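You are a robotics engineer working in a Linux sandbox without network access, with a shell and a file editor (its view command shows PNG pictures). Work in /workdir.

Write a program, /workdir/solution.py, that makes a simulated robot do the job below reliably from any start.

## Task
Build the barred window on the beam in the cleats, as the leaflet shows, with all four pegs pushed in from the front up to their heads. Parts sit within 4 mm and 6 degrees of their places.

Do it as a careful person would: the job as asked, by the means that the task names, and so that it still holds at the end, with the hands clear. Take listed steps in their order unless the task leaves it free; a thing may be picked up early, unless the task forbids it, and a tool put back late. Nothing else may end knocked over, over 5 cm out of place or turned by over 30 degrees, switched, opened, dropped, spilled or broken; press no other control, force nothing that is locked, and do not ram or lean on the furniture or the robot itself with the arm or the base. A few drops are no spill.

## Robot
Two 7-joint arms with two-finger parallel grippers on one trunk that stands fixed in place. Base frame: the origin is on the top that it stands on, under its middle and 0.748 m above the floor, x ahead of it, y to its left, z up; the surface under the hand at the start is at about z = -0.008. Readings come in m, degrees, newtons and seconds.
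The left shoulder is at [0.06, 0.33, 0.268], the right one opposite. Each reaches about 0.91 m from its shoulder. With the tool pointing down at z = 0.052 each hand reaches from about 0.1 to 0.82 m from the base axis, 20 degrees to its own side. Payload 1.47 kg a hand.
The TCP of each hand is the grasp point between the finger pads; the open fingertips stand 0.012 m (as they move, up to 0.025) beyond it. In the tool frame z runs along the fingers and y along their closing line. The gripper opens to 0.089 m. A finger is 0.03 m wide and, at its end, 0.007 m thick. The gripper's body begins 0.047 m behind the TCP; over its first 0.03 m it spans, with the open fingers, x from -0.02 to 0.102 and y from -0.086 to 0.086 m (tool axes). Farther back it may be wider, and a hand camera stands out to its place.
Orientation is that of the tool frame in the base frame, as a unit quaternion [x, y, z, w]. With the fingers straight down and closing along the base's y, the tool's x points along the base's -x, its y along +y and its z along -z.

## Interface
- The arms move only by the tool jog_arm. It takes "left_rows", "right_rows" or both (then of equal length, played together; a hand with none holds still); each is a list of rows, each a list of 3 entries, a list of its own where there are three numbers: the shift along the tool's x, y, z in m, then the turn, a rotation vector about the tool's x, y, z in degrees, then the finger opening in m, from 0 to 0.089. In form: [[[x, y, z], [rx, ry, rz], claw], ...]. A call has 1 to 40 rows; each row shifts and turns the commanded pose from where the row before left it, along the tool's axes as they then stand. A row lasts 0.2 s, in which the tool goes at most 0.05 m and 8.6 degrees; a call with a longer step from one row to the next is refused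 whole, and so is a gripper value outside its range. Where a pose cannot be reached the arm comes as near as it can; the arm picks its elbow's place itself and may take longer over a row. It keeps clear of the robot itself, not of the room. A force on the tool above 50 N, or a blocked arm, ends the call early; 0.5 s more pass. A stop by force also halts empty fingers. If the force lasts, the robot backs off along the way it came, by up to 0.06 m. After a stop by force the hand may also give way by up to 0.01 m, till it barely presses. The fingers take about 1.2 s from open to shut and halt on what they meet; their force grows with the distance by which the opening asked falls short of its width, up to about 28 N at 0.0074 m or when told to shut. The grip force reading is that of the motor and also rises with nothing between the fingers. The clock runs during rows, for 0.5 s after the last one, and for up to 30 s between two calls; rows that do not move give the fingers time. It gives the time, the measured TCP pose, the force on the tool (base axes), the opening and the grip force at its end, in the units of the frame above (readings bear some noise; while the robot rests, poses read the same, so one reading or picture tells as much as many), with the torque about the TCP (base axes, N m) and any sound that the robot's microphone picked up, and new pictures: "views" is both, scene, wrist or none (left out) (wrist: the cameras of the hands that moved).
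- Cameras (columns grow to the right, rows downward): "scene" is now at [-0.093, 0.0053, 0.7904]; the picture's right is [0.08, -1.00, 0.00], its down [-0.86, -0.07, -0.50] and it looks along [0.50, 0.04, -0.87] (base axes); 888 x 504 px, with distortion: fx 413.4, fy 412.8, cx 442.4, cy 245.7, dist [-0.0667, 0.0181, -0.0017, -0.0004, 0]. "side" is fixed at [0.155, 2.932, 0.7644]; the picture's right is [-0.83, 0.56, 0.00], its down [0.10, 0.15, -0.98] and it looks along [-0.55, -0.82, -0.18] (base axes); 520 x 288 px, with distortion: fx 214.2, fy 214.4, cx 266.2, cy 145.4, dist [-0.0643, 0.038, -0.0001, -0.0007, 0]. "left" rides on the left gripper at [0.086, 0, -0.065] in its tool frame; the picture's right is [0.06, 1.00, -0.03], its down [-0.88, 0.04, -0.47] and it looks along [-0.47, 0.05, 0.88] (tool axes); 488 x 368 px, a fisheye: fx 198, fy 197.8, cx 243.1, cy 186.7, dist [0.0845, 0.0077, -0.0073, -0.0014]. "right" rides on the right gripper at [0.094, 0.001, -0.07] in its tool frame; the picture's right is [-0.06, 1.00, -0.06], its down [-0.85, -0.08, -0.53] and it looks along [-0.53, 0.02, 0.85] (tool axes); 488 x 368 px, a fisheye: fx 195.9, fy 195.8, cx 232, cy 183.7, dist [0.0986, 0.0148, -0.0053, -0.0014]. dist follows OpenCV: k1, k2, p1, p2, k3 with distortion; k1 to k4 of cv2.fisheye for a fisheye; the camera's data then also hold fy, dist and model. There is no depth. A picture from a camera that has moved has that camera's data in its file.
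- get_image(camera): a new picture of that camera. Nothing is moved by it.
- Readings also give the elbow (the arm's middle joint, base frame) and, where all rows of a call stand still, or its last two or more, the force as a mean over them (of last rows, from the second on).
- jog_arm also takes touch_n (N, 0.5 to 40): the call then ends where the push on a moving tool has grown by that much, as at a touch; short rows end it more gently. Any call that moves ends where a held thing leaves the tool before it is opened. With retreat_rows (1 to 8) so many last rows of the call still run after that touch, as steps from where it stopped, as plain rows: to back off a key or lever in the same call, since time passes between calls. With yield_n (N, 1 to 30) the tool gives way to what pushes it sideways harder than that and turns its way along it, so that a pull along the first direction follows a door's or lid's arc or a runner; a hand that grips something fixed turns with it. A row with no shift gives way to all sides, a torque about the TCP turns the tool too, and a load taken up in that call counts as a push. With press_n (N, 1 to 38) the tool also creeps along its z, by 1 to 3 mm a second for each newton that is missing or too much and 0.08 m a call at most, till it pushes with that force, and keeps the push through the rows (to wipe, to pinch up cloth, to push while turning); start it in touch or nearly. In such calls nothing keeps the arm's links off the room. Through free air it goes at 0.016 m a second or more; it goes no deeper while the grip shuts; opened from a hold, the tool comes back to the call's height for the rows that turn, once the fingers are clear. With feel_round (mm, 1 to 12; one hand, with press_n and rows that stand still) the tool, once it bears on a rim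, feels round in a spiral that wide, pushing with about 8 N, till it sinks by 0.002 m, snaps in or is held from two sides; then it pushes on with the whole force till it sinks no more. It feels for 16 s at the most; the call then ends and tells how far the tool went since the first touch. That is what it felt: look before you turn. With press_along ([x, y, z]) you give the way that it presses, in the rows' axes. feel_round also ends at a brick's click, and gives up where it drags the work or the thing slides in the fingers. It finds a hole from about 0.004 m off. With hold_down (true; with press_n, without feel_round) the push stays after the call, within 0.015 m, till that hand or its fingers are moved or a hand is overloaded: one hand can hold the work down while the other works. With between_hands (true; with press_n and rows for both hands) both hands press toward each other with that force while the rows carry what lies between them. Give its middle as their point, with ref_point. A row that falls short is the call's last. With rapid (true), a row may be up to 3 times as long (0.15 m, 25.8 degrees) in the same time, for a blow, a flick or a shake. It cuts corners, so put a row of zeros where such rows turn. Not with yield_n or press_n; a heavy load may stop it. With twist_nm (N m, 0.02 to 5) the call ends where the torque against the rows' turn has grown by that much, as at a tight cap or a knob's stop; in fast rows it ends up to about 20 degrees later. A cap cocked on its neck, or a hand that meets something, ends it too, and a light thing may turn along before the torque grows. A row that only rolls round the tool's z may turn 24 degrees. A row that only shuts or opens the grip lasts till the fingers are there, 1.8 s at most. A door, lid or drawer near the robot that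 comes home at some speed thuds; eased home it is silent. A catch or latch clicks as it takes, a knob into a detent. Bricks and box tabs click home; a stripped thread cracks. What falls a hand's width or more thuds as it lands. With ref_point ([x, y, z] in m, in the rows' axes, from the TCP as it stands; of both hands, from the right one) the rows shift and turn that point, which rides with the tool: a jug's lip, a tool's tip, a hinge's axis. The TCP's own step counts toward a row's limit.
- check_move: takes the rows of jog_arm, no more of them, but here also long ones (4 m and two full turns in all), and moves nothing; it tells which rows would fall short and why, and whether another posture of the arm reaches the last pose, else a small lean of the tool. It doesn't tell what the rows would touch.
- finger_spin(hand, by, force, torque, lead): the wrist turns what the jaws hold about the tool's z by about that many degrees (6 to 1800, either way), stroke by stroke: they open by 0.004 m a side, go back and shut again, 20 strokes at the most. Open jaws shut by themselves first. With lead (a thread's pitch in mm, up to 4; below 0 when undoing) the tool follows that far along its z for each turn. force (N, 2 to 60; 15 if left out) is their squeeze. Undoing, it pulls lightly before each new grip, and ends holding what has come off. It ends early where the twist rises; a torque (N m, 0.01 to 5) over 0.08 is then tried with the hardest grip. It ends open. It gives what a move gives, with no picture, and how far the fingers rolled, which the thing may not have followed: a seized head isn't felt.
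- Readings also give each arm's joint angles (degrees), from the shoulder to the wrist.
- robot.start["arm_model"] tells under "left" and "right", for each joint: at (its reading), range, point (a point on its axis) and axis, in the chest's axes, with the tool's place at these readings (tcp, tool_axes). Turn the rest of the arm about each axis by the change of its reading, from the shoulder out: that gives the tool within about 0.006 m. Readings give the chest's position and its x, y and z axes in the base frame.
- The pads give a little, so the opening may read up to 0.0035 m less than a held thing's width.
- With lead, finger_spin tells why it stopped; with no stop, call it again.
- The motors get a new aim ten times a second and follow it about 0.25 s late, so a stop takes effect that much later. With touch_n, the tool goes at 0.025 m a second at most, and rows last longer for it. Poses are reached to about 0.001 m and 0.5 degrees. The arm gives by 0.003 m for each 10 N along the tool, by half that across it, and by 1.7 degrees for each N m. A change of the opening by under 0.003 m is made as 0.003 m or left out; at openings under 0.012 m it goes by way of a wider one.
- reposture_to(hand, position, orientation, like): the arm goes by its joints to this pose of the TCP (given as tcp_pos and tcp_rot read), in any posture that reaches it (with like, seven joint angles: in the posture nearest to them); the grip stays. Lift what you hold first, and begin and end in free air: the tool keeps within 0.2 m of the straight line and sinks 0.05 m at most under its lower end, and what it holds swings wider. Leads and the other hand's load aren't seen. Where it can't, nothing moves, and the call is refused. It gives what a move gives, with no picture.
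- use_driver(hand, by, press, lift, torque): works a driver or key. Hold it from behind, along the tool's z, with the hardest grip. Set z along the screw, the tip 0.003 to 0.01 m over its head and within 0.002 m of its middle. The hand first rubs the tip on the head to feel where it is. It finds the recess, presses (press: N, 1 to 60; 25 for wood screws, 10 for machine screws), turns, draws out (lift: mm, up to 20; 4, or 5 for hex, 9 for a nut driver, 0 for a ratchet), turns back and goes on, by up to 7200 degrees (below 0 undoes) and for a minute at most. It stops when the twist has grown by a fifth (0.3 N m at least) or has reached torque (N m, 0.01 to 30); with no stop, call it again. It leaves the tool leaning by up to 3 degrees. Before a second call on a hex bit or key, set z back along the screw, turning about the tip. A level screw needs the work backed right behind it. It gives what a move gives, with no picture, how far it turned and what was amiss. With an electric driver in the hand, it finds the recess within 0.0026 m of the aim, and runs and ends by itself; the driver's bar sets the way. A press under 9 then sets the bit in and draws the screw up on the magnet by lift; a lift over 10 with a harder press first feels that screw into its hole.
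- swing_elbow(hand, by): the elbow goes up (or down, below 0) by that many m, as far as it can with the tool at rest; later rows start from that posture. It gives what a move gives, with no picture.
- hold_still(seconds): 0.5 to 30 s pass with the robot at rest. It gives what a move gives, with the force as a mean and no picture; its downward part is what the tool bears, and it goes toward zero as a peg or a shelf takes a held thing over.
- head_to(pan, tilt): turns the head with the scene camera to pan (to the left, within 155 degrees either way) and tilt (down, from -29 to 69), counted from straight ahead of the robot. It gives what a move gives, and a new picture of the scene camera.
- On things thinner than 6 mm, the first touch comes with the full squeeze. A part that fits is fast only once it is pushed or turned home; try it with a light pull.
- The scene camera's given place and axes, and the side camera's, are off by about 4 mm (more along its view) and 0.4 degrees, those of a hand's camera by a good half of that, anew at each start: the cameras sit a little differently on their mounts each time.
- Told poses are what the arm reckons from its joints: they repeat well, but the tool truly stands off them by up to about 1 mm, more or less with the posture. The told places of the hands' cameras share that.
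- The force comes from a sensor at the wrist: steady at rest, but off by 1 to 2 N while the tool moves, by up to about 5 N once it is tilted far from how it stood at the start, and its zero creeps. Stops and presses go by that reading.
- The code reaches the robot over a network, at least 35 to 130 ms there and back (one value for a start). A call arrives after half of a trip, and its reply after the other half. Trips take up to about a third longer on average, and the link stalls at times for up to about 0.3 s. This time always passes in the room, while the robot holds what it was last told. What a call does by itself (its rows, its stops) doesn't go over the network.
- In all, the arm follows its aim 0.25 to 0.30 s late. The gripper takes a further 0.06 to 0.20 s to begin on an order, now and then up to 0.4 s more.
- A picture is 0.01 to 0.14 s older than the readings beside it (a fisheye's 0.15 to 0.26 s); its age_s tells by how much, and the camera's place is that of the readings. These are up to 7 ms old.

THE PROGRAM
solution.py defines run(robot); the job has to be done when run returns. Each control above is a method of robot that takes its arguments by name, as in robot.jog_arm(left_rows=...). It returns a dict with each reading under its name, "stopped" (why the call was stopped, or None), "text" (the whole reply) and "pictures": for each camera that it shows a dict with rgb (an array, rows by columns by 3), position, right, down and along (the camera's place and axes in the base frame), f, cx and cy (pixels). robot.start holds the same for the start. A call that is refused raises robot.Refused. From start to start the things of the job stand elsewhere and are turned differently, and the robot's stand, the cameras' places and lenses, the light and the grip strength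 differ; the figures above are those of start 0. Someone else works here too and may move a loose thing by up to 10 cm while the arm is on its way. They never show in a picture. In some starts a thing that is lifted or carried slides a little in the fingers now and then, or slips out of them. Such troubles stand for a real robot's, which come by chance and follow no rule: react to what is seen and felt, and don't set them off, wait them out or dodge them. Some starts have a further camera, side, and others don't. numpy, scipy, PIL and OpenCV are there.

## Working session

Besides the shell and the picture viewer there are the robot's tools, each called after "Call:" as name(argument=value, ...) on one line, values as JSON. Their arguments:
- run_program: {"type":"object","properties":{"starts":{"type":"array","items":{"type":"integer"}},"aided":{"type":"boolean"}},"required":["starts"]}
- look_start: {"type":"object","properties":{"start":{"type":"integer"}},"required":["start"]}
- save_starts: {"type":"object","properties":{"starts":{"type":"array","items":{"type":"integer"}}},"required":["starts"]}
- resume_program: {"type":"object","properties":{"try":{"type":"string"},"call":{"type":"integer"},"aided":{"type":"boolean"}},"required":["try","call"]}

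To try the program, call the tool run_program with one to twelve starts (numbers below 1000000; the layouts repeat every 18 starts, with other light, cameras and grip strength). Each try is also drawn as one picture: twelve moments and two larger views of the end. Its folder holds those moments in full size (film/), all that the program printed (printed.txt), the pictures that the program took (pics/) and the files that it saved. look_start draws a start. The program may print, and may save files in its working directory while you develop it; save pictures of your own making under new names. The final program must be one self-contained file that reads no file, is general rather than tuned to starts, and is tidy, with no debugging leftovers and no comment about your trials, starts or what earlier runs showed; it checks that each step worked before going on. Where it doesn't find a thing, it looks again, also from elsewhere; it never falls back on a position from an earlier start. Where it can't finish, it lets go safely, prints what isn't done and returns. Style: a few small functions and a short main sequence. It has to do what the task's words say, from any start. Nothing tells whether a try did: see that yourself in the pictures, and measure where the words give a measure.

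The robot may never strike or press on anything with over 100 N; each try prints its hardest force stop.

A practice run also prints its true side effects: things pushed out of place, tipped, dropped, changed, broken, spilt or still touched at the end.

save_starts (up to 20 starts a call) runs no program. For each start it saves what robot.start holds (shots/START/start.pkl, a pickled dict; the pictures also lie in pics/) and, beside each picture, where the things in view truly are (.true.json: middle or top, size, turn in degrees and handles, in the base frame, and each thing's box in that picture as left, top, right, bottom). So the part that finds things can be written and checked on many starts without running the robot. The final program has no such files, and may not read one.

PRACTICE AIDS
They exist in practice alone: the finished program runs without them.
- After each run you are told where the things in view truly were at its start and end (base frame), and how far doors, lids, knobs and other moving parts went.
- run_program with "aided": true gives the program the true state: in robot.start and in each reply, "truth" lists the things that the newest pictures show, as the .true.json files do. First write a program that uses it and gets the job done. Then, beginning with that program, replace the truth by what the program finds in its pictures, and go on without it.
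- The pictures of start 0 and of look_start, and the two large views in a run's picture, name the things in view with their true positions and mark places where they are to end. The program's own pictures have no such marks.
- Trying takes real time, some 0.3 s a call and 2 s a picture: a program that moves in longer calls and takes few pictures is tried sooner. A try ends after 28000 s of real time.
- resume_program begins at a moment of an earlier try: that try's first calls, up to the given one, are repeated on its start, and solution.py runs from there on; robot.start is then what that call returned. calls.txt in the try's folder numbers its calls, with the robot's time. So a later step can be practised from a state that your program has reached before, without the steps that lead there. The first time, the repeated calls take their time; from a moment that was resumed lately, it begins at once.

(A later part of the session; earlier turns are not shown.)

```bash
cd /workdir && cat src/d_vision.py src/e_arm.py
```

```text
# ---------------------------------------------------------------- seeing

TINT_SPREAD = np.array([0.4, 0.06, 0.2])
NEAR, FAR = (3, 2, 1.5, 1.5), (6, 4, 3, 2, 1.5, 1.5)  # pixels within which edges are paired, round by round
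BREEDING = (  # survivors, children of each, their scatter in m, edge map, edge samples
    (1000, 1, 0, 0, 24), (300, 10, 0.008, 0, 40), (120, 20, 0.007, 0, 60), (60, 30, 0.006, 0, 80),
    (30, 40, 0.005, 0, 100), (20, 50, 0.003, 0, 150), (10, 60, 0.0015, 1, 300))


class View:
    """A picture of a hand camera, with the boxes of the hands that stand in it."""

    def __init__(self, picture, arm, hands):
        self.picture, self.arm, self.hands = picture, arm, hands
        self.told = camera_pose(picture)
        smooth = cv2.GaussianBlur(picture["rgb"].astype(np.float32), (0, 0), 0.7)
        self.image = smooth + 1.5 * cv2.GaussianBlur(smooth - smooth.mean(2, keepdims=True), (0, 0), 0.7)
        tints = np.log(smooth + 4) @ np.float32([[1 / 3, 1, 0], [1 / 3, -1, 1], [1 / 3, 0, -1]])
        self.tints = tints - np.median(tints[20:-140:4, 60:-60:4], (0, 1))

    @property
    def eye(self):
        return self.told @ twist(self.arm.camera_error)

    def pixels(self, local):
        """Where points given in the camera's frame appear, and whether they are in the picture."""
        lens, (k1, k2, k3, k4) = self.picture, map(float, self.picture["dist"])
        off_axis = np.sqrt(local[..., 0] ** 2 + local[..., 1] ** 2) + 1e-9
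        angle = np.arctan2(off_axis, local[..., 2])
        square = angle * angle
        gain = angle * (1 + square * (k1 + square * (k2 + square * (k3 + square * k4)))) / off_axis
        u, v = lens["f"] * gain * local[..., 0] + lens["cx"], lens["fy"] * gain * local[..., 1] + lens["cy"]
        rows, columns = self.image.shape[:2]
        return np.stack([u, v], -1), (angle < 1.12) & (u > 4) & (v > 4) & (u < columns - 5) & (v < rows - 5)

    def project(self, points):
        return self.pixels(carry(inverse(self.eye), points))

    @cached_property
    def edge_maps(self):
        """How well an edge of each of eight directions stands out near each pixel: coarse, then fine."""
        dx, dy = (cv2.Sobel(self.image, -1, k, 1 - k, ksize=1) for k in (1, 0))
        light = cv2.blur(self.image.mean(2), (7, 7)) + 15
        xx, xy, yy = (dx * dx).sum(2), (dx * dy).sum(2), (dy * dy).sum(2)
        strength, doubled = np.clip(np.sqrt(xx + yy) / light / 0.3 - 0.25, 0, 1), np.arctan2(-2 * xy, yy - xx)
        maps = np.dstack([strength * np.clip(2 * np.cos(doubled - k * np.pi / 4) - 0.8, 0, 1) for k in range(8)])
        near = [cv2.GaussianBlur(cv2.dilate(maps, np.ones((3, 3))), (0, 0), 2), cv2.GaussianBlur(maps, (0, 0), 0.7)]
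        return np.array([100 * (level - cv2.blur(level, (25, 25))) for level in near]).astype(np.int8)

    def scores(self, edges, poses, level):
        """How well the edge samples lie on the picture's edges, for many poses."""
        local, edges = (inverse(self.eye) @ poses)[:, :3].astype(np.float32), edges.astype(np.float32)
        points, tangents, face_a, face_b = (
            np.moveaxis(np.moveaxis(local[..., :3], 1, 0) @ edges[:, k:k + 3].T, 0, -1) for k in (0, 3, 6, 9))
        points += local[:, None, :, 3]
        sight = -unit(points)
        facing = np.maximum((face_a * sight).sum(-1), (face_b * sight).sum(-1)) > 0.12
        if edges[:, 12].any():
            points, facing = points + edges[:, 12:] * unit(np.cross(tangents, sight)), facing | (edges[:, 12] != 0)
        uv, inside = self.pixels(points)
        run, seen = self.pixels(points + 0.001 * tangents)[0] - uv, inside & facing
        direction = np.rint(np.arctan2(run[..., 1], run[..., 0]) * (8 / np.pi)).astype(int) & 7
        u, v = (np.rint(uv[..., k] * seen).astype(int) for k in (0, 1))
        return (self.edge_maps[level][v, u, direction] * seen).sum(1) / (facing.sum(1) + 3) / 100

    def likeness(self, part, poses):
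        """How much of the part, in each pose, covers pixels of its own tint rather than the bench's."""
        uv, inside = self.project(carry(poses, part.spine(9)))
        u, v = (np.rint(uv[..., k] * inside).astype(int) for k in (0, 1))
        tint = np.array(TINTS[part.kind])
        return (inside * (1 + np.tanh((self.tints[v, u] - 0.6 * tint) @ (tint / TINT_SPREAD ** 2) / 2)) / 2).mean(-1)

    def sees(self, points, screens):
        return self.project(points)[1] & ~hidden(self.eye[:3, 3], points, np.vstack([self.hands, screens]), 0.01)

    def match(self, part, eye, cores, reach):
        """Pairs the part's visible edge samples with picture edges up to reach pixels off.

        Gives the points, each one's offset in pixels, that offset's slope in space, and the edge's strength.
        """
        edges, own_eye = part.edges, (inverse(part.pose) @ eye)[:3, 3]
        sight = unit(own_eye - edges[:, :3])
        facing = np.maximum((edges[:, 6:9] * sight).sum(1), (edges[:, 9:12] * sight).sum(1)) > 0.12
        points = carry(part.pose, edges[:, :3] + edges[:, 12:] * unit(np.cross(edges[:, 3:6], sight)))
        uv, inside = self.pixels(carry(inverse(eye), points))
        seen = inside & (facing | (edges[:, 12] != 0)) & ~hidden(eye[:3, 3], points, np.vstack([cores, self.hands]))
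        points, uv, tangents = points[seen], uv[seen], edges[seen, 3:6] @ part.pose[:3, :3].T
        if not seen.any():
            return points, np.zeros(0), points, np.zeros(0)
        flow = (self.pixels(carry(inverse(eye), points[:, None] + 1e-5 * np.eye(3)))[0] - uv[:, None]) / 1e-5
        along = unit((tangents[:, None] @ flow)[:, 0])
        across, steps = along[:, ::-1] * (1, -1), np.arange(-reach - 1, reach + 1.1, 0.5)
        lines = uv[:, None] + steps[:, None] * across[:, None]
        colours = sum(cv2.remap(self.image, (lines + k * along[:, None]).astype(np.float32), None, cv2.INTER_CUBIC)
                      for k in (-1, 0, 1)) / 3
        change = np.linalg.norm(colours[:, 2:] - colours[:, :-2], axis=2) / (colours.mean((1, 2))[:, None] + 15)
        before, here, after = change[:, :-2], change[:, 1:-1], change[:, 2:]
        peaks = np.where((here >= before) & (here >= after), np.minimum(here / 0.2, 1.5), 0)
        pick = np.arange(len(uv)), np.argmax(peaks * np.exp(-(steps[2:-2] / reach) ** 2), 1)
        offsets = steps[2:-2][pick[1]] + ((before - after) / np.minimum(before - 2 * here + after, -1e-6))[pick] / 4
        return points, offsets, (flow @ across[..., None])[..., 0], np.clip(2 * peaks[pick] - 0.4, 0, 1)


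def camera_pose(picture):
    return tidy(pose(picture["position"], np.column_stack([picture["right"], picture["down"], picture["along"]])))


def levers(frame, points, slopes):
    """How offsets change when the points are shifted along and turned about the frame's axes."""
    return np.hstack([slopes @ frame[:3, :3], np.cross(points - frame[:3, 3], slopes) @ frame[:3, :3]])


def spread(mm, degrees):
    return np.r_[np.broadcast_to(mm, 3) / 1000, np.radians(np.broadcast_to(degrees, 3))] + 1e-7


def fit(free, views, others=(), reaches=NEAR, calibrate=False, sway=1.0, evidence=0):
    """Moves parts onto the pictures' edges by least squares; gives the share of each one's edges that is seen.

    free lists (part, frame, spread): how far the part may shift along and turn about that frame's axes.
    Each view may be off its told place, the more so with sway. To calibrate is to fit the kit's scale
    and the hand cameras' mounting errors too. A share is taken of at least evidence edge samples.
    """
    arms = list({view.arm.name: view.arm for view in views}.values()) if calibrate else []
    sigma = np.array([item[2] for item in free] + [sway * spread(0.4, 0.07)] * len(views)
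                     + [spread(2.5, 0.3)] * len(arms) + [[0.05 if calibrate else 1e-7] * 6])
    state = np.zeros_like(sigma)
    for k, arm in enumerate(arms, len(free) + len(views)):
        state[k] = arm.camera_error
    first = [(part.pose, part.scale) for part, _, _ in free]
    for reach in reaches:
        cores = np.vstack([part.cores() for part in [item[0] for item in free] + list(others)])
        found = []
        for (i, (part, frame, _)), (j, view) in product(enumerate(free), enumerate(views, len(free))):
            eye = view.eye @ twist(state[j])
            points, offsets, slopes, strengths = view.match(part, eye, cores, reach)
            J = np.zeros((len(points),) + state.shape)
            J[:, i], J[:, j] = levers(frame, points, slopes), -levers(eye, points, slopes)
            J[:, -1, 0] = ((points - part.centre) * slopes).sum(1)
            if calibrate:
                J[:, len(free) + len(views) + arms.index(view.arm)] = J[:, j]
            found.append((J.reshape(len(J), state.size), offsets, strengths, np.full(len(J), i)))
        J, offsets, strengths, owner = map(np.concatenate, zip(*found))
        misses = offsets
        for _ in range(5):
            weighted = J.T * strengths / (1 + (4 * misses / reach) ** 2) / 0.5 ** 2
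            step = np.linalg.solve(weighted @ J + np.diag(sigma.ravel() ** -2),
                                   weighted @ offsets - (state / sigma ** 2).ravel())
            misses = offsets - J @ step
        state += step.reshape(state.shape)
        for (part, frame, _), (at, scale), change in zip(free, first, state):
            part.pose, part.scale = tidy(frame @ twist(change) @ inverse(frame) @ at), scale * (1 + state[-1, 0])
        for k, arm in enumerate(arms, len(free) + len(views)):
            arm.camera_error = state[k].copy()
    hits = strengths * (np.abs(misses) < 0.8)
    return [hits[owner == i].sum() / max((owner == i).sum() + 5, evidence) for i in range(len(free))]


def spot_beam(view, height=0.043, grain=0.0015):
    """The best match in a view for the beam's row of dark holes, as (score, beam)."""
    grid = np.stack(np.meshgrid(np.arange(0.05, 0.7, grain), np.arange(-0.7, 0.7, grain), [height], indexing="ij"), -1)
    uv, inside = view.project(grid[:, :, 0])
    flat = np.log(np.abs(cv2.remap(view.image[..., 0], uv.astype(np.float32), None, cv2.INTER_LINEAR)) + 8)
    dark = cv2.GaussianBlur(cv2.morphologyEx(flat, cv2.MORPH_BLACKHAT, np.ones((17, 17))), (0, 0), 2.5) * inside
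    blobs = np.argwhere((dark == cv2.dilate(dark, np.ones((13, 13)))) & (dark > 0.2))
    blobs = blobs[np.argsort(-dark[tuple(blobs.T)])[:400]]
    run = (blobs[None] - blobs[:, None]) / np.ptp(BAR_X)
    i, j = np.nonzero((np.abs(np.linalg.norm(run, axis=2) * grain - 0.96) < 0.13) & (run[..., 1] < 0))
    if not len(i):
        return 0, None
    middle, run = (blobs[i] + blobs[j]) / 2, run[i, j]

    def shade(xs, y=0.0):
        at = middle[:, None] + np.array(xs)[:, None] * run[:, None] + y * (run[:, ::-1] * (1, -1))[:, None]
        return cv2.remap(flat, at[..., ::-1].astype(np.float32), None, cv2.INTER_LINEAR)

    holes = np.r_[BAR_X, -POST_X, POST_X]
    around = np.min([shade(holes + 0.021), shade(holes - 0.021), shade(holes, 0.016), shade(holes, -0.016)], 0)
    scores = np.clip(around - shade(holes), -0.3, 0.6).mean(1)
    k = np.argmax(scores)
    scale = np.linalg.norm(run[k]) * grain
    at = shift(*(grid[0, 0, 0, :2] + middle[k] * grain), height - 0.04 * scale)
    return scores[k], Part("beam", at @ turn(Z, np.degrees(np.arctan2(run[k, 1], run[k, 0]))), scale)


def ground(points, solids, highest=0.07):
    """The height of the topmost thing under each point, leaving out things that are higher than that."""
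    heights, corners = np.full((1000, 1000), -1, np.float32), carry(solids, CORNERS)
    for solid in sorted(corners[corners[..., 2].max(1) < highest], key=lambda solid: solid[:, 2].max()):
        cv2.fillConvexPoly(heights, cv2.convexHull(np.int32(solid[:, :2] * 400 + 500)), solid[:, 2].max())
    cells = np.clip(np.int32(points * 400 + 500), 0, 999)
    return heights[cells[..., 1], cells[..., 0]]


def resting_poses(part, spots, solids, fallen):
    """Random poses in which a part might stand, lie or lean over these spots; a fallen one also steeply or high up."""
    rests = RANDOM.choice(RESTS[part.kind] + [turn(X, 90), turn(X, 180)] * fallen, len(spots))
    tilts = RANDOM.uniform(-25, 25, len(spots)) * RANDOM.choice([0, 0, 0.25, 1] + [2.5] * fallen, len(spots))
    poses = pose(spots * (1, 1, 0)) @ turn(Z, RANDOM.uniform(0, 360, len(spots))) @ turn(Y, tilts) @ rests
    spine, foot = carry(poses, part.spine(21)), carry(poses, part.corners)[..., 2].min(1)
    under = np.where(RANDOM.random((len(spots), 1)) < 0.2 * fallen, ground(spine, solids, 0.25), ground(spine, solids))
    poses[:, 2, 3] = (under - spine[..., 2]).max(1) + spine[..., 2].min(1) - foot
    return poses


def best_views(views, points, screens, count):
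    """Weights of the nearest views that show each point."""
    weights = np.array([view.sees(points, screens) / (0.6 + (np.linalg.norm(points - view.eye[:3, 3], axis=1) / 0.4) ** 2)
                        for view in views])
    return weights * (np.argsort(np.argsort(-weights, 0), 0) < count)


def search(part, poses, views, solids):
    """Breeds the guessed poses of a part toward those that the views support; gives the best distinct ones."""
    extent = part.corners.max(0)
    scatter = np.r_[1 + 30 * extent, 1 / np.sqrt((extent ** 2).sum() - extent ** 2)]
    for survivors, children, noise, level, count in BREEDING:
        shape = len(poses), children, 6
        steps = RANDOM.normal(0, noise, shape) * scatter * (RANDOM.random(shape) < 0.4)
        steps[:, 0] = 0
        centres, brood = poses[:, :3, 3], poses[:, None] @ twist(steps)
        edges, totals = RANDOM.permutation(part.edges)[:count], np.zeros(brood.shape[:2])
        weights = best_views(views, centres, solids if children > 1 else NO_BOXES, 4 + 2 * level)
        for view, weight in zip(views, weights):
            if weight.any():
                tried = brood[weight > 0].reshape(-1, 4, 4)
                scores = view.scores(edges, tried, level) + 0.3 * view.likeness(part, tried)
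                totals[weight > 0] += weight[weight > 0, None] * scores.reshape(-1, children)
        order = np.argsort(-totals.max(1) / (weights.sum(0) + 0.5))
        poses = brood[order, totals.argmax(1)[order]]
        cells = np.hstack([np.floor(poses[:, :3, 3] / (0.01 + extent.max() / 10)), np.abs(poses[:, 2, :3]) > 0.7])
        poses = poses[np.sort(np.unique(cells, axis=0, return_index=True)[1])[:2 * survivors]]
        poses = poses[clearance(poses[:, None] @ part.solids, solids, 0.0) > -0.004 - noise][:survivors]
    return [Part(part.kind, at, part.scale) for at in poses]


def confirm(part, views, others, freedom, **options):
    """Fits a part in the views that show it best; tells how sure it is that the part is there."""
    weights = best_views(views, part.centre[None], np.vstack([other.cores() for other in others]), 6)[:, 0]
    views = [view for view, weight in zip(views, weights) if weight]
    if not views:
        return 0
    support = fit([(part, *freedom)], views, others, **options)[0]
    return support * (0.5 + 0.5 * np.mean([view.likeness(part, part.pose) for view in views]))


# ---------------------------------------------------------------- the robot

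WIDE = 0.089
DOWN = turn(Y, 180)
MAST = np.array([box((-0.05, 0.05), (-0.05, 0.05), (-0.02, 0.078)), box((-0.03, 0.075), (-0.027, 0.027), (0.078, 0.1)),
                 turn(Y, -8) @ box((-0.04, 0.03), (-0.027, 0.027), (0.1, 0.85))]
                + [box((-0.03, 0.14), (k * 0.262, k * 0.398), (-0.02, 0)) for k in SIDES])
COLUMN = np.array([turn(Z, yaw) @ box((-r, r), (-0.55 * r, 0.55 * r), z) for yaw in (0, 60, 120)
                   for r, z in ((0.062, (-0.27, -0.25)), (0.046, (-0.27, 0)), (0.066, (-0.08, 0.07)))])


def fingertip(opening):
    """How far the fingertips stand beyond the TCP."""
    return np.sqrt(0.055 ** 2 - (opening / 2 - 0.009) ** 2) - 0.03


class Arm:
    """An arm with its gripper and camera: aim is the commanded pose of the tool, pose the measured one."""

    def __init__(self, robot, name):
        start = robot.start
        self.robot, self.name = robot, name
        self.chain = Chain(start["arm_model"][name], pose(start["chest position"], np.transpose(start["chest axes"])))
        self.column = pose(self.chain.shoulder) @ COLUMN
        self.read(start)
        self.aim, self.claw = self.pose, min(self.opening, WIDE)
        self.mount, self.camera_error = inverse(self.pose) @ camera_pose(start["pictures"][name]), np.zeros(6)
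        self.load, self.hold = None, None

    def read(self, reply):
        position, rotation, force, self.opening, joints = (
            reply[f"{self.name}_{key}"] for key in ("tcp_pos", "tcp_rot", "wrist_force", "opening", "joint angles"))
        self.pose = pose(position, Rotation.from_quat(rotation).as_matrix())
        self.force, self.q = np.array(reply.get(f"{self.name}_mean force", force)), np.radians(joints)

    def picture(self):
        picture = self.robot.get_image(camera=self.name)["pictures"][self.name]
        self.pose = camera_pose(picture) @ inverse(self.mount)
        return picture

    def hand(self, opening):
        """Boxes round the hand, in the tool's frame."""
        side, tip = opening / 2, fingertip(opening)
        boxes = [box((-0.022, 0.034), (-0.052, 0.052), (-0.08, -0.047)),
                 box((-0.039, 0.039), (-0.052, 0.052), (-0.29, -0.08)),
                 box((-0.062, 0.07), (-0.018, 0.018), (-0.125, -0.078)),
                 self.mount @ box((-0.015, 0.015), (-0.015, 0.015), (-0.03, 0.002))]
        for k in SIDES:
            boxes += [box((-x, x), (k * side, k * (side + y)), z) for x, y, z in (
                (0.016, 0.007, (tip - 0.042, tip)), (0.012, 0.013, (tip - 0.042, tip - 0.01)),
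                (0.016, 0.026, (tip - 0.058, tip - 0.038)), (0.008, 0.056 - 0.14 * opening, (-0.085, tip - 0.052)))]
        return np.array(boxes)

    def boxes(self, q=None):
        """Boxes round the whole arm with its load, now or in the given postures."""
        q = self.q[None] if q is None else q
        riding = np.vstack([self.hand(self.opening), self.hold @ self.load.solids if self.load else NO_BOXES])
        return np.vstack([self.column, *self.chain.boxes(q), *(self.chain.forward(q)[0][:, None] @ riding)])

    def rows(self, goals):
        steps = inverse(np.vstack([self.aim[None], goals[:-1]])) @ goals
        return [[step[:3, 3].tolist(), np.degrees(rotvec(step)).tolist(), self.claw] for step in steps]

    def move(self, *way, step=0.045, rest=0, **touch):
        """Takes the tool along a way, then rests for so many rows. Tells whether nothing stopped it."""
        goals = densify([self.aim, *way, *way[-1:] * rest], step)
        for chunk in np.array_split(goals, (len(goals) + 39) // 40):
            reply = self.robot.jog_arm(**{f"{self.name}_rows": self.rows(chunk)}, **touch)
            self.read(reply)
            distance, degrees = (0, 0) if touch and not reply["stopped"] else apart(self.pose, chunk[-1])
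            kept_turn = degrees < 1.5 and (not reply["stopped"] or apart(self.aim, chunk[-1])[1] < 0.01)
            self.aim = pose((self.pose if reply["stopped"] or distance > 0.003 else chunk[-1])[:3, 3],
                            (chunk[-1] if kept_turn else self.pose)[:3, :3])
            if reply["stopped"] or distance > 0.02 or degrees > 5:
                return False
        return True

    def glide(self, *way, **options):
        """A move through free air, with one correction if it ends a little off."""
        if not (self.move(*way, **options) and (np.allclose(self.aim, way[-1]) or self.move(way[-1], **options))):
            raise Trouble("the arm was stopped on its way")

    def feel(self, by, force, step=0.003):
        """Shifts the tool slowly, in one call, till it meets that force. Tells whether it got to the end."""
        return self.move(pose(by) @ self.aim, step=max(step, np.linalg.norm(by) / 39), touch_n=force)

    def push(self, by, force):
        """Shifts the tool as far as that force takes it, then eases off.

        From the first touch it goes step by step, gives way to what pushes it sideways, and wriggles where it sticks.
        """
        way, end, free = unit(by), self.pose[:3, 3] + by, self.force
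        self.feel(by, 4, 0.002)
        least, stuck = np.inf, 0
        while stuck < 7 and (to_go := (end - self.pose[:3, 3]) @ way) > 0.001:
            least, stuck = (to_go, 0) if to_go < least - 0.001 else (least, stuck + 1)
            felt = self.force - free
            sideways, ahead = felt - felt @ way * way, min(to_go + 0.001, 0.003, 0.0004 * (force + felt @ way))
            wriggle = Rotation.from_rotvec(2.1 * stuck * way).apply(unit(np.cross(way, X + Z))) * (stuck > 2)
            aside = 0.001 * sideways / max(np.linalg.norm(sideways), 2.5) + 0.002 * wriggle
            if not self.feel(ahead * way + aside, 40, 0.005):
                break
        self.feel((self.pose - self.aim)[:3, 3], 40, 0.005)

    def grip(self, opening):
        self.claw = float(opening)
        self.move(self.aim)

    def would_reach(self, way):
        """Whether the robot itself finds nothing amiss with a way."""
        reply = self.robot.check_move(**{f"{self.name}_rows": self.rows(np.array(way))})
        return f"{self.name} hand would fall short" not in reply

    def reposture(self, q):
        """Goes by the joints to a posture; tells whether the robot agreed to."""
        goal = self.chain.forward(q[None])[0][0]
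        try:
            self.read(self.robot.reposture_to(hand=self.name, position=goal[:3, 3].tolist(), like=np.degrees(q).tolist(),
                                              orientation=Rotation.from_matrix(goal[:3, :3]).as_quat().tolist()))
        except self.robot.Refused:
            return False
        self.aim = goal if apart(goal, self.pose)[0] < 0.005 else self.pose
        if self.aim is not goal:
            raise Trouble("the arm was stopped on its way")
        return True
```

```bash
cd /workdir && cat src/f_site.py
```

```text
# ---------------------------------------------------------------- getting about

UNSURVEYED = box((-0.2, 1), (-1, 1), (-0.1, 0.22))[None]


class Site:
    """What is known of the bench: the bottom beam, the loose parts and those built in."""

    def __init__(self, robot):
        self.arms = [Arm(robot, "left"), Arm(robot, "right")]
        self.beam, self.loose, self.built, self.lost = None, [], [], []
        self.leaflet, self.keep_out = leaflet(0, 0.33), UNSURVEYED

    @property
    def frame(self):
        """Maps the kit's nominal measures in the window's frame to the base frame."""
        return self.beam.pose @ np.diag([self.beam.scale] * 3 + [1])

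    def at(self, x, y, z):
        return self.beam.pose @ shift(*np.multiply((x, y, z), self.beam.scale))

    def point(self, x, y, z=0.0):
        return self.at(x, y, z)[:3, 3]

    def parts(self, *without):
        """The parts that are not in a hand."""
        without = [None, *without] + [arm.load for arm in self.arms]
        return [part for part in [self.beam] + self.loose + self.built if part not in without]

    def solids(self, *without):
        """Boxes round what things can rest on."""
        return np.vstack([self.frame @ FURNITURE] + [part.boxes() for part in self.parts(*without)])

    def obstacles(self, *without):
        """Boxes round all that the arms keep clear of."""
        return np.vstack([MAST, self.keep_out] + ([self.solids(*without), self.frame @ self.leaflet] if self.beam else []))

    def lose(self, part):
        self.loose.remove(part)
        self.lost.append(part)

    def other(self, arm):
        return self.arms[arm is self.arms[0]]

    def nearer(self, point):
        return self.arms[int(point[1] < 0)]

    def view(self, arm):
        picture, other = arm.picture(), self.other(arm)
        bodies = [boxes for each in self.arms for boxes in (each.pose @ each.hand(each.opening), each.column)]
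        return View(picture, arm, np.vstack([MAST, *bodies, *other.chain.boxes(other.q[None])]))


def crowding(gaps, ample=0.03):
    """A cost that grows as gaps shrink."""
    return (1 - gaps / ample) ** 2


def raised(arm, ends, postures, height, wander):
    """Poses and postures over the two ends of a way, drawn toward the shoulder where the arm would be stretched."""
    rise = np.maximum(0, height - ends[:, 2:3, 3])
    ends = pose(rise * Z + RANDOM.normal(0, wander, (2, 3))) @ ends
    for _ in range(4):
        q, miss = arm.chain.solve(postures, ends, 10)
        stretched = (q[:, 3:4] < 0.7) & (rise > 0)
        if not stretched.any():
            break
        ends = pose(0.05 * stretched * unit((arm.chain.shoulder - ends[:, :3, 3]) * (1, 1, 0))) @ ends
    return ends, q, miss.max() < 0.002 and not stretched.any()


def routes(arm, goal, posture, obstacles, wander):
    """Ways that rise, swing over and come down to the goal with the arm and its load clear, best first.

    Where the swing is high above everything, it may go by the joints to the posture given with it.
    """
    riding, found = arm.hand(arm.opening), []
    if arm.load:
        riding = np.vstack([riding] + [pose(-sag * goal[2, :3]) @ arm.hold @ arm.load.solids for sag in (0, 0.02)])
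    for height in (0, 0.1, 0.18, 0.26, 0.33, 0.38, 0.44, 0.5):
        ends, q, reached = raised(arm, np.array([arm.aim, goal]), np.array([arm.q, posture]), height, wander)
        swing = np.linspace(*q, int(np.abs(q[1] - q[0]).max() / 0.4) + 2)
        way = [arm.aim, ends[0], *arm.chain.forward(swing)[0][1:-1], ends[1], goal]
        gaps = clearance(densify(way, 0.012, 5)[:, None] @ riding, np.vstack([obstacles, arm.column]))
        if not reached or gaps.min() < min(0.008, gaps[0], gaps[-1]) - 0.001:
            continue
        trails = [(trail, None) for trail in [arm.chain.follow(arm.q, way)] if trail is not None]
        if carry(ends[:, None] @ riding, CORNERS)[..., 2].min() > 0.285:
            trails.append((np.vstack([arm.q, swing, posture]), q[1]))
        for trail, by_joints in trails:
            links = clearance(arm.chain.boxes(trail), obstacles)
            if links.min() > min(0.005, links[0] - 0.003):
                cost = (1 + 30 * crowding(gaps)).sum() + 100 * crowding(links).max() + 10 * (by_joints is not None)
                found.append((cost + 150 * np.abs(trail[-1] - posture).max() ** 2, way, by_joints))
    return sorted(found, key=lambda route: route[0])


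def travel(site, arm, goal, posture, keep_clear=NO_BOXES):
    """Takes the tool through free air to a goal, with the arm in about that posture."""
    if np.allclose(goal, arm.aim):
        return
    obstacles, refusals = np.vstack([site.obstacles(arm.load), site.other(arm).boxes(), keep_clear]), 0
    for wander in (0, 0.02, 0.04, 0.06, 0.08):
        for _, way, by_joints in routes(arm, goal, posture, obstacles, wander)[:3] if refusals < 4 else ():
            refusals += 1
            if by_joints is not None:
                if not arm.would_reach(way[:2]):
                    continue
                arm.glide(way[1])
                way = way[-2:] if arm.reposture(by_joints) else way[1:]
            if arm.would_reach(way):
                return arm.glide(*way[1:], rest=2)
            if by_joints is not None:
                break
    raise NoWay("there is no free way")


def rate(arm, goals, riding, obstacles, margin):
    """Postures for each goal and their costs, infinite where the arm can't reach or isn't clear by the margin."""
    postures, costs = np.zeros((len(goals), 2, 7)), np.full((len(goals), 2), np.inf)
    gaps = clearance(goals[:, None] @ riding, np.vstack([obstacles, arm.column]))
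    free = gaps > margin
    if free.any():
        postures[free], strain = arm.chain.postures(goals[free])
        links = clearance(arm.chain.boxes(postures[free].reshape(-1, 7)), obstacles).reshape(-1, 2)
        costs[free] = np.where(links > 0.008 + margin, strain + crowding(links) + crowding(gaps[free, None]), np.inf)
    return postures, costs


def best_few(costs):
    """The indices of a few cheap goals, each with its better posture."""
    return [(i, costs[i].argmin()) for i in np.argsort(costs.min(1))[:6] if np.isfinite(costs[i].min())]


def go_to_best(site, arm, goals, penalties, keep_clear=NO_BOXES):
    """Takes a hand to the cheapest of many goals, with its elbow well away from the other arm."""
    other = np.vstack([site.other(arm).boxes(), keep_clear])
    postures, costs = rate(arm, goals, arm.hand(arm.opening), np.vstack([site.obstacles(), other]), 0.015)
    fine = np.isfinite(costs)
    if fine.any():
        costs[fine] += 3 * crowding(clearance(arm.chain.boxes(postures[fine])[:, :2], other, 0.2), 0.2)
    costs += penalties[:, None] + 0.12 * np.abs(postures - arm.q).max(-1)
    for i, j in best_few(costs):
        with suppress(NoWay):
            return travel(site, arm, goals[i], postures[i, j])
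    raise NoWay("there is no place for the hand")


def aim_camera(site, arm, target, distance, sights, keep_clear=NO_BOXES):
    """Takes a hand camera to where it sees a point from about that far, along one of the lines of sight."""
    yaw, tilt, aside, factor = RANDOM.uniform((0, -90, -0.8, 0), (360, 45, 0.8, 1), (12000, 4)).T
    turned, gaze = turn(Z, yaw) @ turn(Y, 180 - tilt), turn(Y, -20)[:3, 2]
    eyes = target - distance * (1 + 1.4 * factor[:, None] ** 2) * carry(turned, unit(gaze + aside[:, None, None] * Y))[:, 0]
    goals = np.vstack([arm.aim[None], pose(eyes) @ turned @ pose(-arm.mount[:3, 3])])
    rays = target - (goals @ arm.mount)[:, :3, 3]
    screens = np.vstack([MAST, arm.column, site.other(arm).boxes()] + [part.cores() for part in site.parts()])
    penalties = (1.5 * np.abs(np.linalg.norm(rays, axis=1) / distance - 1) + 4 * (1 - unit(rays) @ unit(sights).T).min(1)
                 + ((unit(rays)[:, None] @ goals[:, :3, :3])[:, 0] - gaze) ** 2 @ (6, 2.5, 4)
                 + sum(hidden(target + aside, target - rays, screens) for aside in (0.012 * Y, 0 * Y, -0.012 * Y)))
    penalties[0] -= 0.3
    tried = np.r_[0, np.argsort(penalties - 0.7 * RANDOM.gumbel(size=len(goals)))[:900]]
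    go_to_best(site, arm, goals[tried], penalties[tried], keep_clear)


def look_at(site, arm, target, distance, *sights):
    """A list with a view of a point along a line of sight in the window's axes; empty if the arm can't get there."""
    with suppress(NoWay):
        aim_camera(site, arm, target, distance, sights @ (site.beam.pose if site.beam else UPRIGHT)[:3, :3].T)
        return [site.view(arm)]
    return []


def stand_aside(site, arm, keep_clear=NO_BOXES):
    side = np.sign(arm.chain.shoulder[1])
    bearing, reach, yaw = np.array(list(product(range(0, 121, 20), (0.3, 0.42, 0.54), range(0, 360, 60)))).T
    goals = pose(arm.chain.shoulder) @ turn(Z, side * bearing) @ pose(np.outer(reach, X) + 0.1 * Z) @ turn(Z, yaw) @ DOWN
    away = np.linalg.norm((goals[:, :3, 3] - site.beam.centre)[:, :2], axis=1)
    go_to_best(site, arm, goals, 6 * np.maximum(0, 0.5 - away), keep_clear)


def make_room(site, arm, needed=NO_BOXES):
    """Takes the other arm aside, clear of the space that this one needs. If this one hems it in, it goes first."""
    try:
        stand_aside(site, site.other(arm), needed)
    except NoWay:
        stand_aside(site, arm)
        stand_aside(site, site.other(arm), needed)
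```

```bash
cd /workdir && cat src/g_survey.py src/h_plan.py
```

```text
# ---------------------------------------------------------------- finding the parts

KIT = {  # how many there are, and the part of the bench where they are looked for first
    "top beam": (1, (-0.03, 0.03), (0.07, 0.12)), "post": (2, (0.2, 0.65), (-0.2, 0.3)),
    "strap": (2, (-0.22, 0.22), (0.13, 0.2)), "bar": (6, (-0.45, -0.25), (-0.12, 0.12)),
    "collar": (4, (0, 0.55), (-0.33, 0.08)), "peg": (4, (-0.16, 0.16), (-0.13, -0.04))}
RACK = [(x, y, 0.1) for x, y in product((-0.316, -0.386), (-0.065, 0, 0.065))]
OVERVIEW = [((0.42, 0.1), (0.1, 0.3, -1)), ((-0.3, 0.03), (-0.4, 0.2, -1)), ((0.05, 0.08), (0.4, 0.2, -1)),
            ((0.12, -0.2), (0.2, -0.5, -1)), ((-0.3, 0), (0.5, -0.1, -1)), ((0.45, -0.15), (-0.2, -0.4, -1)),
            ((0.22, -0.17), (-0.1, -0.4, -1)), ((0.35, 0.05), (0.6, 0, -1)), ((0.3, 0.08), (-0.6, 0, -1))]
SURE, LIKELY = 0.55, 0.38


def level(part, mm, degrees):
    """A part's freedom to move along and about the base frame's axes."""
    return pose(part.centre), spread(mm, degrees)


def find_beam(site):
    views = [site.view(arm) for arm in site.arms]
    for y in (0.15, -0.15, 0.35, -0.35, 0, None):
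        score, beam = best(map(spot_beam, views))
        if score > 0.45 and fit([(beam, *level(beam, 8, (0, 0, 2)))], views, (), (5, 4, 3, 2, 1.5), True)[0] > 0.55:
            site.beam = beam
            return
        if y is not None:
            views += look_at(site, site.nearer((0, y)), np.array([0.33, y, 0]), 0.4, (0.2, 0, -1))
    raise Trouble("the bottom beam was not found")


def overview(site):
    return sum((look_at(site, site.arms[spot[0] > 0.15], site.point(*spot), 0.36, sight) for spot, sight in OVERVIEW), [])


def close_ups(site):
    """Views of the beam from four sides with each hand."""
    views = []
    for arm, side in zip(site.arms, SIDES):
        make_room(site, arm)
        for x, sight in ((0.05, (0, 0.6, -1)), (0, (0.7, 0, -1)), (-0.05, (0, -0.6, -1)), (0, (-0.7, 0, -1))):
            views += look_at(site, arm, site.point(x * side, -0.03, 0.03), 0.17, sight)
    return views


def calibrate(site, views):
    fit([(site.beam, *level(site.beam, 8, (0, 0, 2)))], views, site.loose, FAR, calibrate=True)


def find_leaflet(site, views):
    """Finds where along the back of the board the white leaflet stands."""
    xs = np.arange(-0.4, 0.401, 0.01)
    points = carry(site.frame @ shift(y=0.262) @ turn(X, -28), np.array(list(product(xs, [0], np.arange(0.02, 0.2, 0.01)))))
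    white, count = 0, 1
    for view in views:
        seen, grey = view.sees(points, NO_BOXES), view.picture["rgb"].min(2)
        u, v = np.rint(view.project(points)[0].T * seen).astype(int)
        white += (seen * grey[v, u] / np.percentile(grey, 98)).reshape(len(xs), -1).sum(1)
        count += seen.reshape(len(xs), -1).sum(1)
    site.leaflet = leaflet(xs[np.convolve(white / count, np.ones(45), "same").argmax()], 0.24)


def locate(site, kind, region, views, fallen=False):
    """Searches a region (a flat box) in the views for one more part of a kind; gives a score and the best guess."""
    def trial(guess):
        score = confirm(guess, views, site.parts(), level(guess, 4, 5), evidence=1.2 * len(part.edges))
        perch = carry(guess.pose, part.corners)[:, 2].min() - site.beam.centre[2]
        return (score - np.clip(3 * (perch - 0.015), 0, 0.1)) * (clearance(guess.cores()[None], solids)[0] > -0.003), guess

    part, found = Part(kind, None, site.beam.scale), []
    solids = np.vstack([site.solids(), MAST] + [arm.column for arm in site.arms])
    for _ in range(3):
        area = region
        for _ in range(2):
            spots = carry(area, RANDOM.uniform(-1, 1, (18000, 3)) * RANDOM.choice([1, 1, 1, 1, 0.2], (18000, 1)))
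            score, guess = best(map(trial, search(part, resting_poses(part, spots, solids, fallen), views, solids)))
            area = pose(guess.centre, 0.03 * np.eye(3)) if guess else region
            found.append((score, guess))
        if best(found)[0] > SURE + 0.15 * fallen:
            break
    log("locate", kind, round(best(found)[0], 2), best(found)[1] and (inverse(site.beam.pose) @ best(found)[1].pose)[:3, 2:].T.ravel().round(3))
    return best(found)


def missing(site, kind):
    return KIT[kind][0] - sum(part.kind == kind for part in site.parts())


def locate_all(site, kinds, views):
    for kind in kinds:
        while missing(site, kind):
            score, part = locate(site, kind, site.frame @ box(*KIT[kind][1:], (0, 0)), views)
            if score < LIKELY:
                break
            site.loose.append(part)


def survey(site):
    """Finds the beam and the loose parts, and calibrates the hand cameras on the beam."""
    find_beam(site)
    views = overview(site)
    calibrate(site, views)
    find_leaflet(site, views)
    for bar in [Part("bar", site.at(*hole), site.beam.scale) for hole in RACK]:
        if confirm(bar, views, site.parts(), level(bar, (3, 3, 1), 1.5)) > LIKELY:
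            site.loose.append(bar)
    locate_all(site, ("top beam", "post"), views)
    site.keep_out = UNSURVEYED if missing(site, "post") or missing(site, "bar") else shift(z=-0.17) @ UNSURVEYED
    views += close_ups(site)
    calibrate(site, views)
    for part in site.loose:
        part.scale = site.beam.scale
        log("again", part.kind, confirm(part, views, site.parts(part), level(part, 3, 2)))
    locate_all(site, KIT, views)
    site.keep_out = NO_BOXES
    site.lost = [Part(kind, site.at(*np.mean(KIT[kind][1:], 1), 0), site.beam.scale)
                 for kind in KIT for _ in range(missing(site, kind))]


def look_round(site, spot, distance):
    """Views of a spot from three sides."""
    sights = turn(Z, RANDOM.uniform(0, 120) + np.arange(0, 360, 120))[:, :3, :3] @ (0.6, 0, -1)
    make_room(site, site.nearer(spot))
    return sum((look_at(site, site.nearer(spot), spot, distance, sight) for sight in sights), [])


def look_for(site, lost):
    """Looks for a part that has moved or fallen: first round where it was, then all over the bench."""
    near, anywhere = pose(lost.centre, 0.17 * np.eye(3)), site.frame @ box((-0.7, 0.7), (-0.4, 0.35), (0, 0))
    site.keep_out = shift(z=-0.16) @ UNSURVEYED
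    views, found = look_round(site, lost.centre * (1, 1, 0), 0.2 + 1.5 * min(lost.corners.max(), 0.12)), []
    for attempt, region in enumerate((near, near, anywhere, anywhere)):
        if attempt == 2:
            views += overview(site)
        score, part = locate(site, lost.kind, region, views, fallen=True)
        if score > 0.22:
            views += look_round(site, part.centre, 0.13 + 0.5 * part.corners.max())
            found.append(locate(site, lost.kind, pose(part.centre, 0.04 * np.eye(3)), views, fallen=True))
        if best(found)[0] > SURE - 0.1 * (lost.kind == "peg"):
            break
    site.keep_out, (score, part) = NO_BOXES, best(found)
    dump(views, [part] if part else [], "l")
    if score > LIKELY:
        site.lost.remove(lost)
        site.loose.append(part)
        while clearance(part.cores()[None], site.frame @ site.leaflet)[0] < 0:
            site.leaflet = shift(y=0.003) @ site.leaflet @ np.diag([0.99, 1, 1, 1])


# ---------------------------------------------------------------- choosing a grip

TILTS = range(-90, 91, 15)
GRIPS = {  # heights on the part; turns of the hand round it; its tilts; how far beyond the TCP that height is held
    "post": [((0.055, 0.03, 0), turn(Z, [0, 90]), TILTS, (0.008, 0.016, 0.023))],
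    "bar": [((0.066, 0.04, 0), [UPRIGHT], TILTS, (0.005, 0.013, 0.021, 0.023))],
    "collar": [((0.014, 0.004), [UPRIGHT], TILTS, (0.018, 0.021, 0.023))],
    "strap": [((0,), [UPRIGHT], (0,), (0.016, 0.02, 0.0225, 0.024))],
    "top beam": [((0,), [UPRIGHT], (0, -15, 15), (0.012, 0.024)), ((0,), turn(X, [90]), (0,), (0.034,)),
                 ((0,), shift(y=-0.01) @ turn(X, [90]), (-40, 40), (0.034,))],
    "peg": [((0,), shift(y=-0.005) @ turn(Z, [90, -90]), (-20, -14, 0, 14, 20), (0.0235, 0.026)),  # across the head
            ((0.005,), turn(Z, [0, 180]), (-50, 50), (0.0272,)),                                # by a corner of it
            ((0,), turn(Z, [0, 180]), (-25, 25), (0.0304,))]}
SPINS = {"post": turn(Z, [0, 180]), "bar": turn(Z, np.arange(0, 360, 15)), "collar": turn(Z, np.arange(0, 360, 15)),
         "strap": turn(Z, [0, 180]), "top beam": turn(Z, [0, 180]), "peg": turn(Y, [0, 90, 180, 270])}
LET_GO, SLACK = 0.008, 0.004
WORK_SPACE = box((-0.4, 0.4), (-0.4, 0.25), (0, 0.1))[None]

Grip = namedtuple("Grip", "penalty tool width opening")
Plan = namedtuple("Plan", "cost arm part place grip take give q_take q_give")
Place = namedtuple("Place", "seat out entry leeway mates hover", defaults=(Z, 0, 0, (), 0.032))
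Place.__doc__ = """Where a part belongs, the direction from which it comes, how far out it first meets its mates,
how far out it may be let go, those mates, and how far short of them it stops to be looked at."""


def grips(part):
    """The ways to hold a part, with the tool's pose in the part's frame, best first."""
    found = []
    for rank, family in enumerate(GRIPS[part.kind]):
        for (i, height), (_, turned), (_, tilt), (j, depth), (k, gap) in product(
                *map(enumerate, [*family, (0.013, 0.007)])):
            tool = shift(z=height * part.scale) @ turned @ turn(Y, 180 + tilt) @ shift(z=-depth)
            width = np.ptp(carry(part.solids[0], CORNERS) @ tool[:3, 1])
            found.append(Grip(rank + 0.25 * (i + j) + 0.6 * k + abs(tilt) / 150, tool, width, width + gap))
    return sorted(found, key=lambda grip: grip.penalty)


def stand_off(part):
    """How far the hand stays back from a part before and after it holds it."""
    return {"post": 0.09, "bar": 0.09, "peg": 0.033}.get(part.kind, 0.06)


def swept(boxes, by):
    return np.vstack([pose(share * by) @ boxes for share in (0, 0.33, 0.67, 1)])


def rate_gives(arm, place, gives, hand, obstacles):
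    """For each pose of the tool on a part: how far out from its place it has to let go, postures and costs.

    Once the part is in the hand, less room will do.
    """
    outs, slack = np.arange(0, place.entry + place.hover + 0.002, 0.003), SLACK * bool(arm.load)
    way = pose(outs[:, None] * place.out)[:, None] @ place.seat @ gives
    gaps = clearance(way.reshape(-1, 1, 4, 4) @ hand, obstacles).reshape(way.shape[:2]) + slack / 4
    last = np.minimum(np.maximum.accumulate(gaps[::-1] < (0.002 if place.entry else 0)).sum(0), len(outs) - 1)
    goals, costs = way[last, np.arange(len(gives))], np.full((len(gives), 2), np.inf)
    postures, near = np.zeros((len(gives), 2, 7)), outs[last] <= place.leeway + slack
    if near.any():
        postures[near], costs[near] = rate(arm, goals[near], hand, obstacles, -slack / 4)
    costs += (outs[last] / (place.leeway + SLACK) + 0.3 * (lean(-goals[:, :3, 2]) / 90) ** 2)[:, None]
    return outs[last], postures, costs


def plan_move(site, part, place, obstacles, doubt):
    """The cheapest arm and grip that take a part to a place, or None. With doubt, the choice varies."""
    spins, plan = SPINS[part.kind], None
    turns = spins if part.kind in ("peg", "top beam") else np.vstack([spins, turn(X, 180) @ spins])
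    for grip, arm in product(grips(part), site.arms):
        if plan and 1.5 * grip.penalty + 1.2 > plan.cost:
            break
        hand, fixed = arm.hand(grip.opening), np.vstack([obstacles, site.other(arm).column])
        if clearance((grip.tool @ hand[:4])[None], part.solids)[0] < 0.003:
            continue
        takes, gives = turns @ grip.tool, spins @ grip.tool
        q_take, take_costs = rate(arm, part.pose @ takes, swept(hand, -stand_off(part) * Z), fixed, 0.0005)
        if np.isinf(take_costs).all():
            continue
        _, q_give, give_costs = rate_gives(arm, place, gives, arm.hand(grip.width + LET_GO), fixed)
        costs = (take_costs.reshape(-1, 1) + give_costs.ravel() + grip.penalty + RANDOM.uniform(0, doubt)
                 + RANDOM.uniform(0, doubt, (take_costs.size, 1))
                 + 0.08 * np.abs(q_take.reshape(-1, 1, 7) - q_give.reshape(-1, 7)).max(-1))
        i, j = np.unravel_index(costs.argmin(), costs.shape)
        if costs[i, j] < (plan.cost if plan else np.inf):
            plan = Plan(costs[i, j], arm, part, place, grip, takes[i // 2], gives[j // 2],
                        q_take.reshape(-1, 7)[i], q_give.reshape(-1, 7)[j])
    return plan


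def cheapest(plans, good):
    """The first plan that costs less than good, else the cheapest, else None."""
    found = []
    for plan in filter(None, plans):
        found.append(plan)
        if plan.cost < good:
            break
    return min(found, key=lambda plan: plan.cost, default=None)


def free_spots(site, part, rest, obstacles):
    """Poses in which a part rests steadily on flat ground with room round it, those easiest to get to first."""
    spots = carry(site.frame @ box((-0.68, 0.68), (-0.25, 0.36), (0, 0)), RANDOM.uniform(-1, 1, (1500, 3)))
    poses = pose(spots * (1, 1, 0)) @ turn(Z, RANDOM.uniform(0, 360, len(spots))) @ rest
    corners = carry(poses, part.corners)
    heights = ground(corners + 0.015 * unit(corners - poses[:, None, :3, 3]), site.frame @ FLOORS)
    poses[:, 2, 3] = heights[:, 0] - corners[..., 2].min(1)
    things = obstacles[carry(obstacles, CORNERS)[..., 2].max(1) > site.beam.centre[2] + 0.002]
    things = np.vstack([things, MAST, site.frame @ WORK_SPACE if part.kind == "top beam" else NO_BOXES]
                       + [arm.column for arm in site.arms])
    poses = poses[(np.ptp(heights, axis=1) == 0) & (clearance(poses[:, None] @ part.solids, things, 0.04) > 0.035)
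                  & (np.abs(carry(inverse(site.beam.pose), corners)[..., :2]) < (0.7, 0.38)).all((1, 2))]
    return poses[np.argsort(np.linalg.norm(poses[:, :3, 3] - site.beam.centre, axis=1)
                            + RANDOM.uniform(0, 0.3, len(poses)))[:12]]


def plan_stopover(site, part, place, doubt):
    """A plan to set a part down at a spot from where it can be taken to its place, or None."""
    def both_legs(spot):
        onward = plan_move(site, part.moved(spot), place, obstacles, doubt)
        plan = onward and plan_move(site, part, Place(spot), obstacles, doubt)
        return plan and plan._replace(cost=plan.cost + onward.cost)

    obstacles, rest = site.obstacles(part), LYING if part.kind in ("post", "bar") else UPRIGHT
    return cheapest(map(both_legs, free_spots(site, part, rest, obstacles)), 4.5 + 2 * doubt)
```

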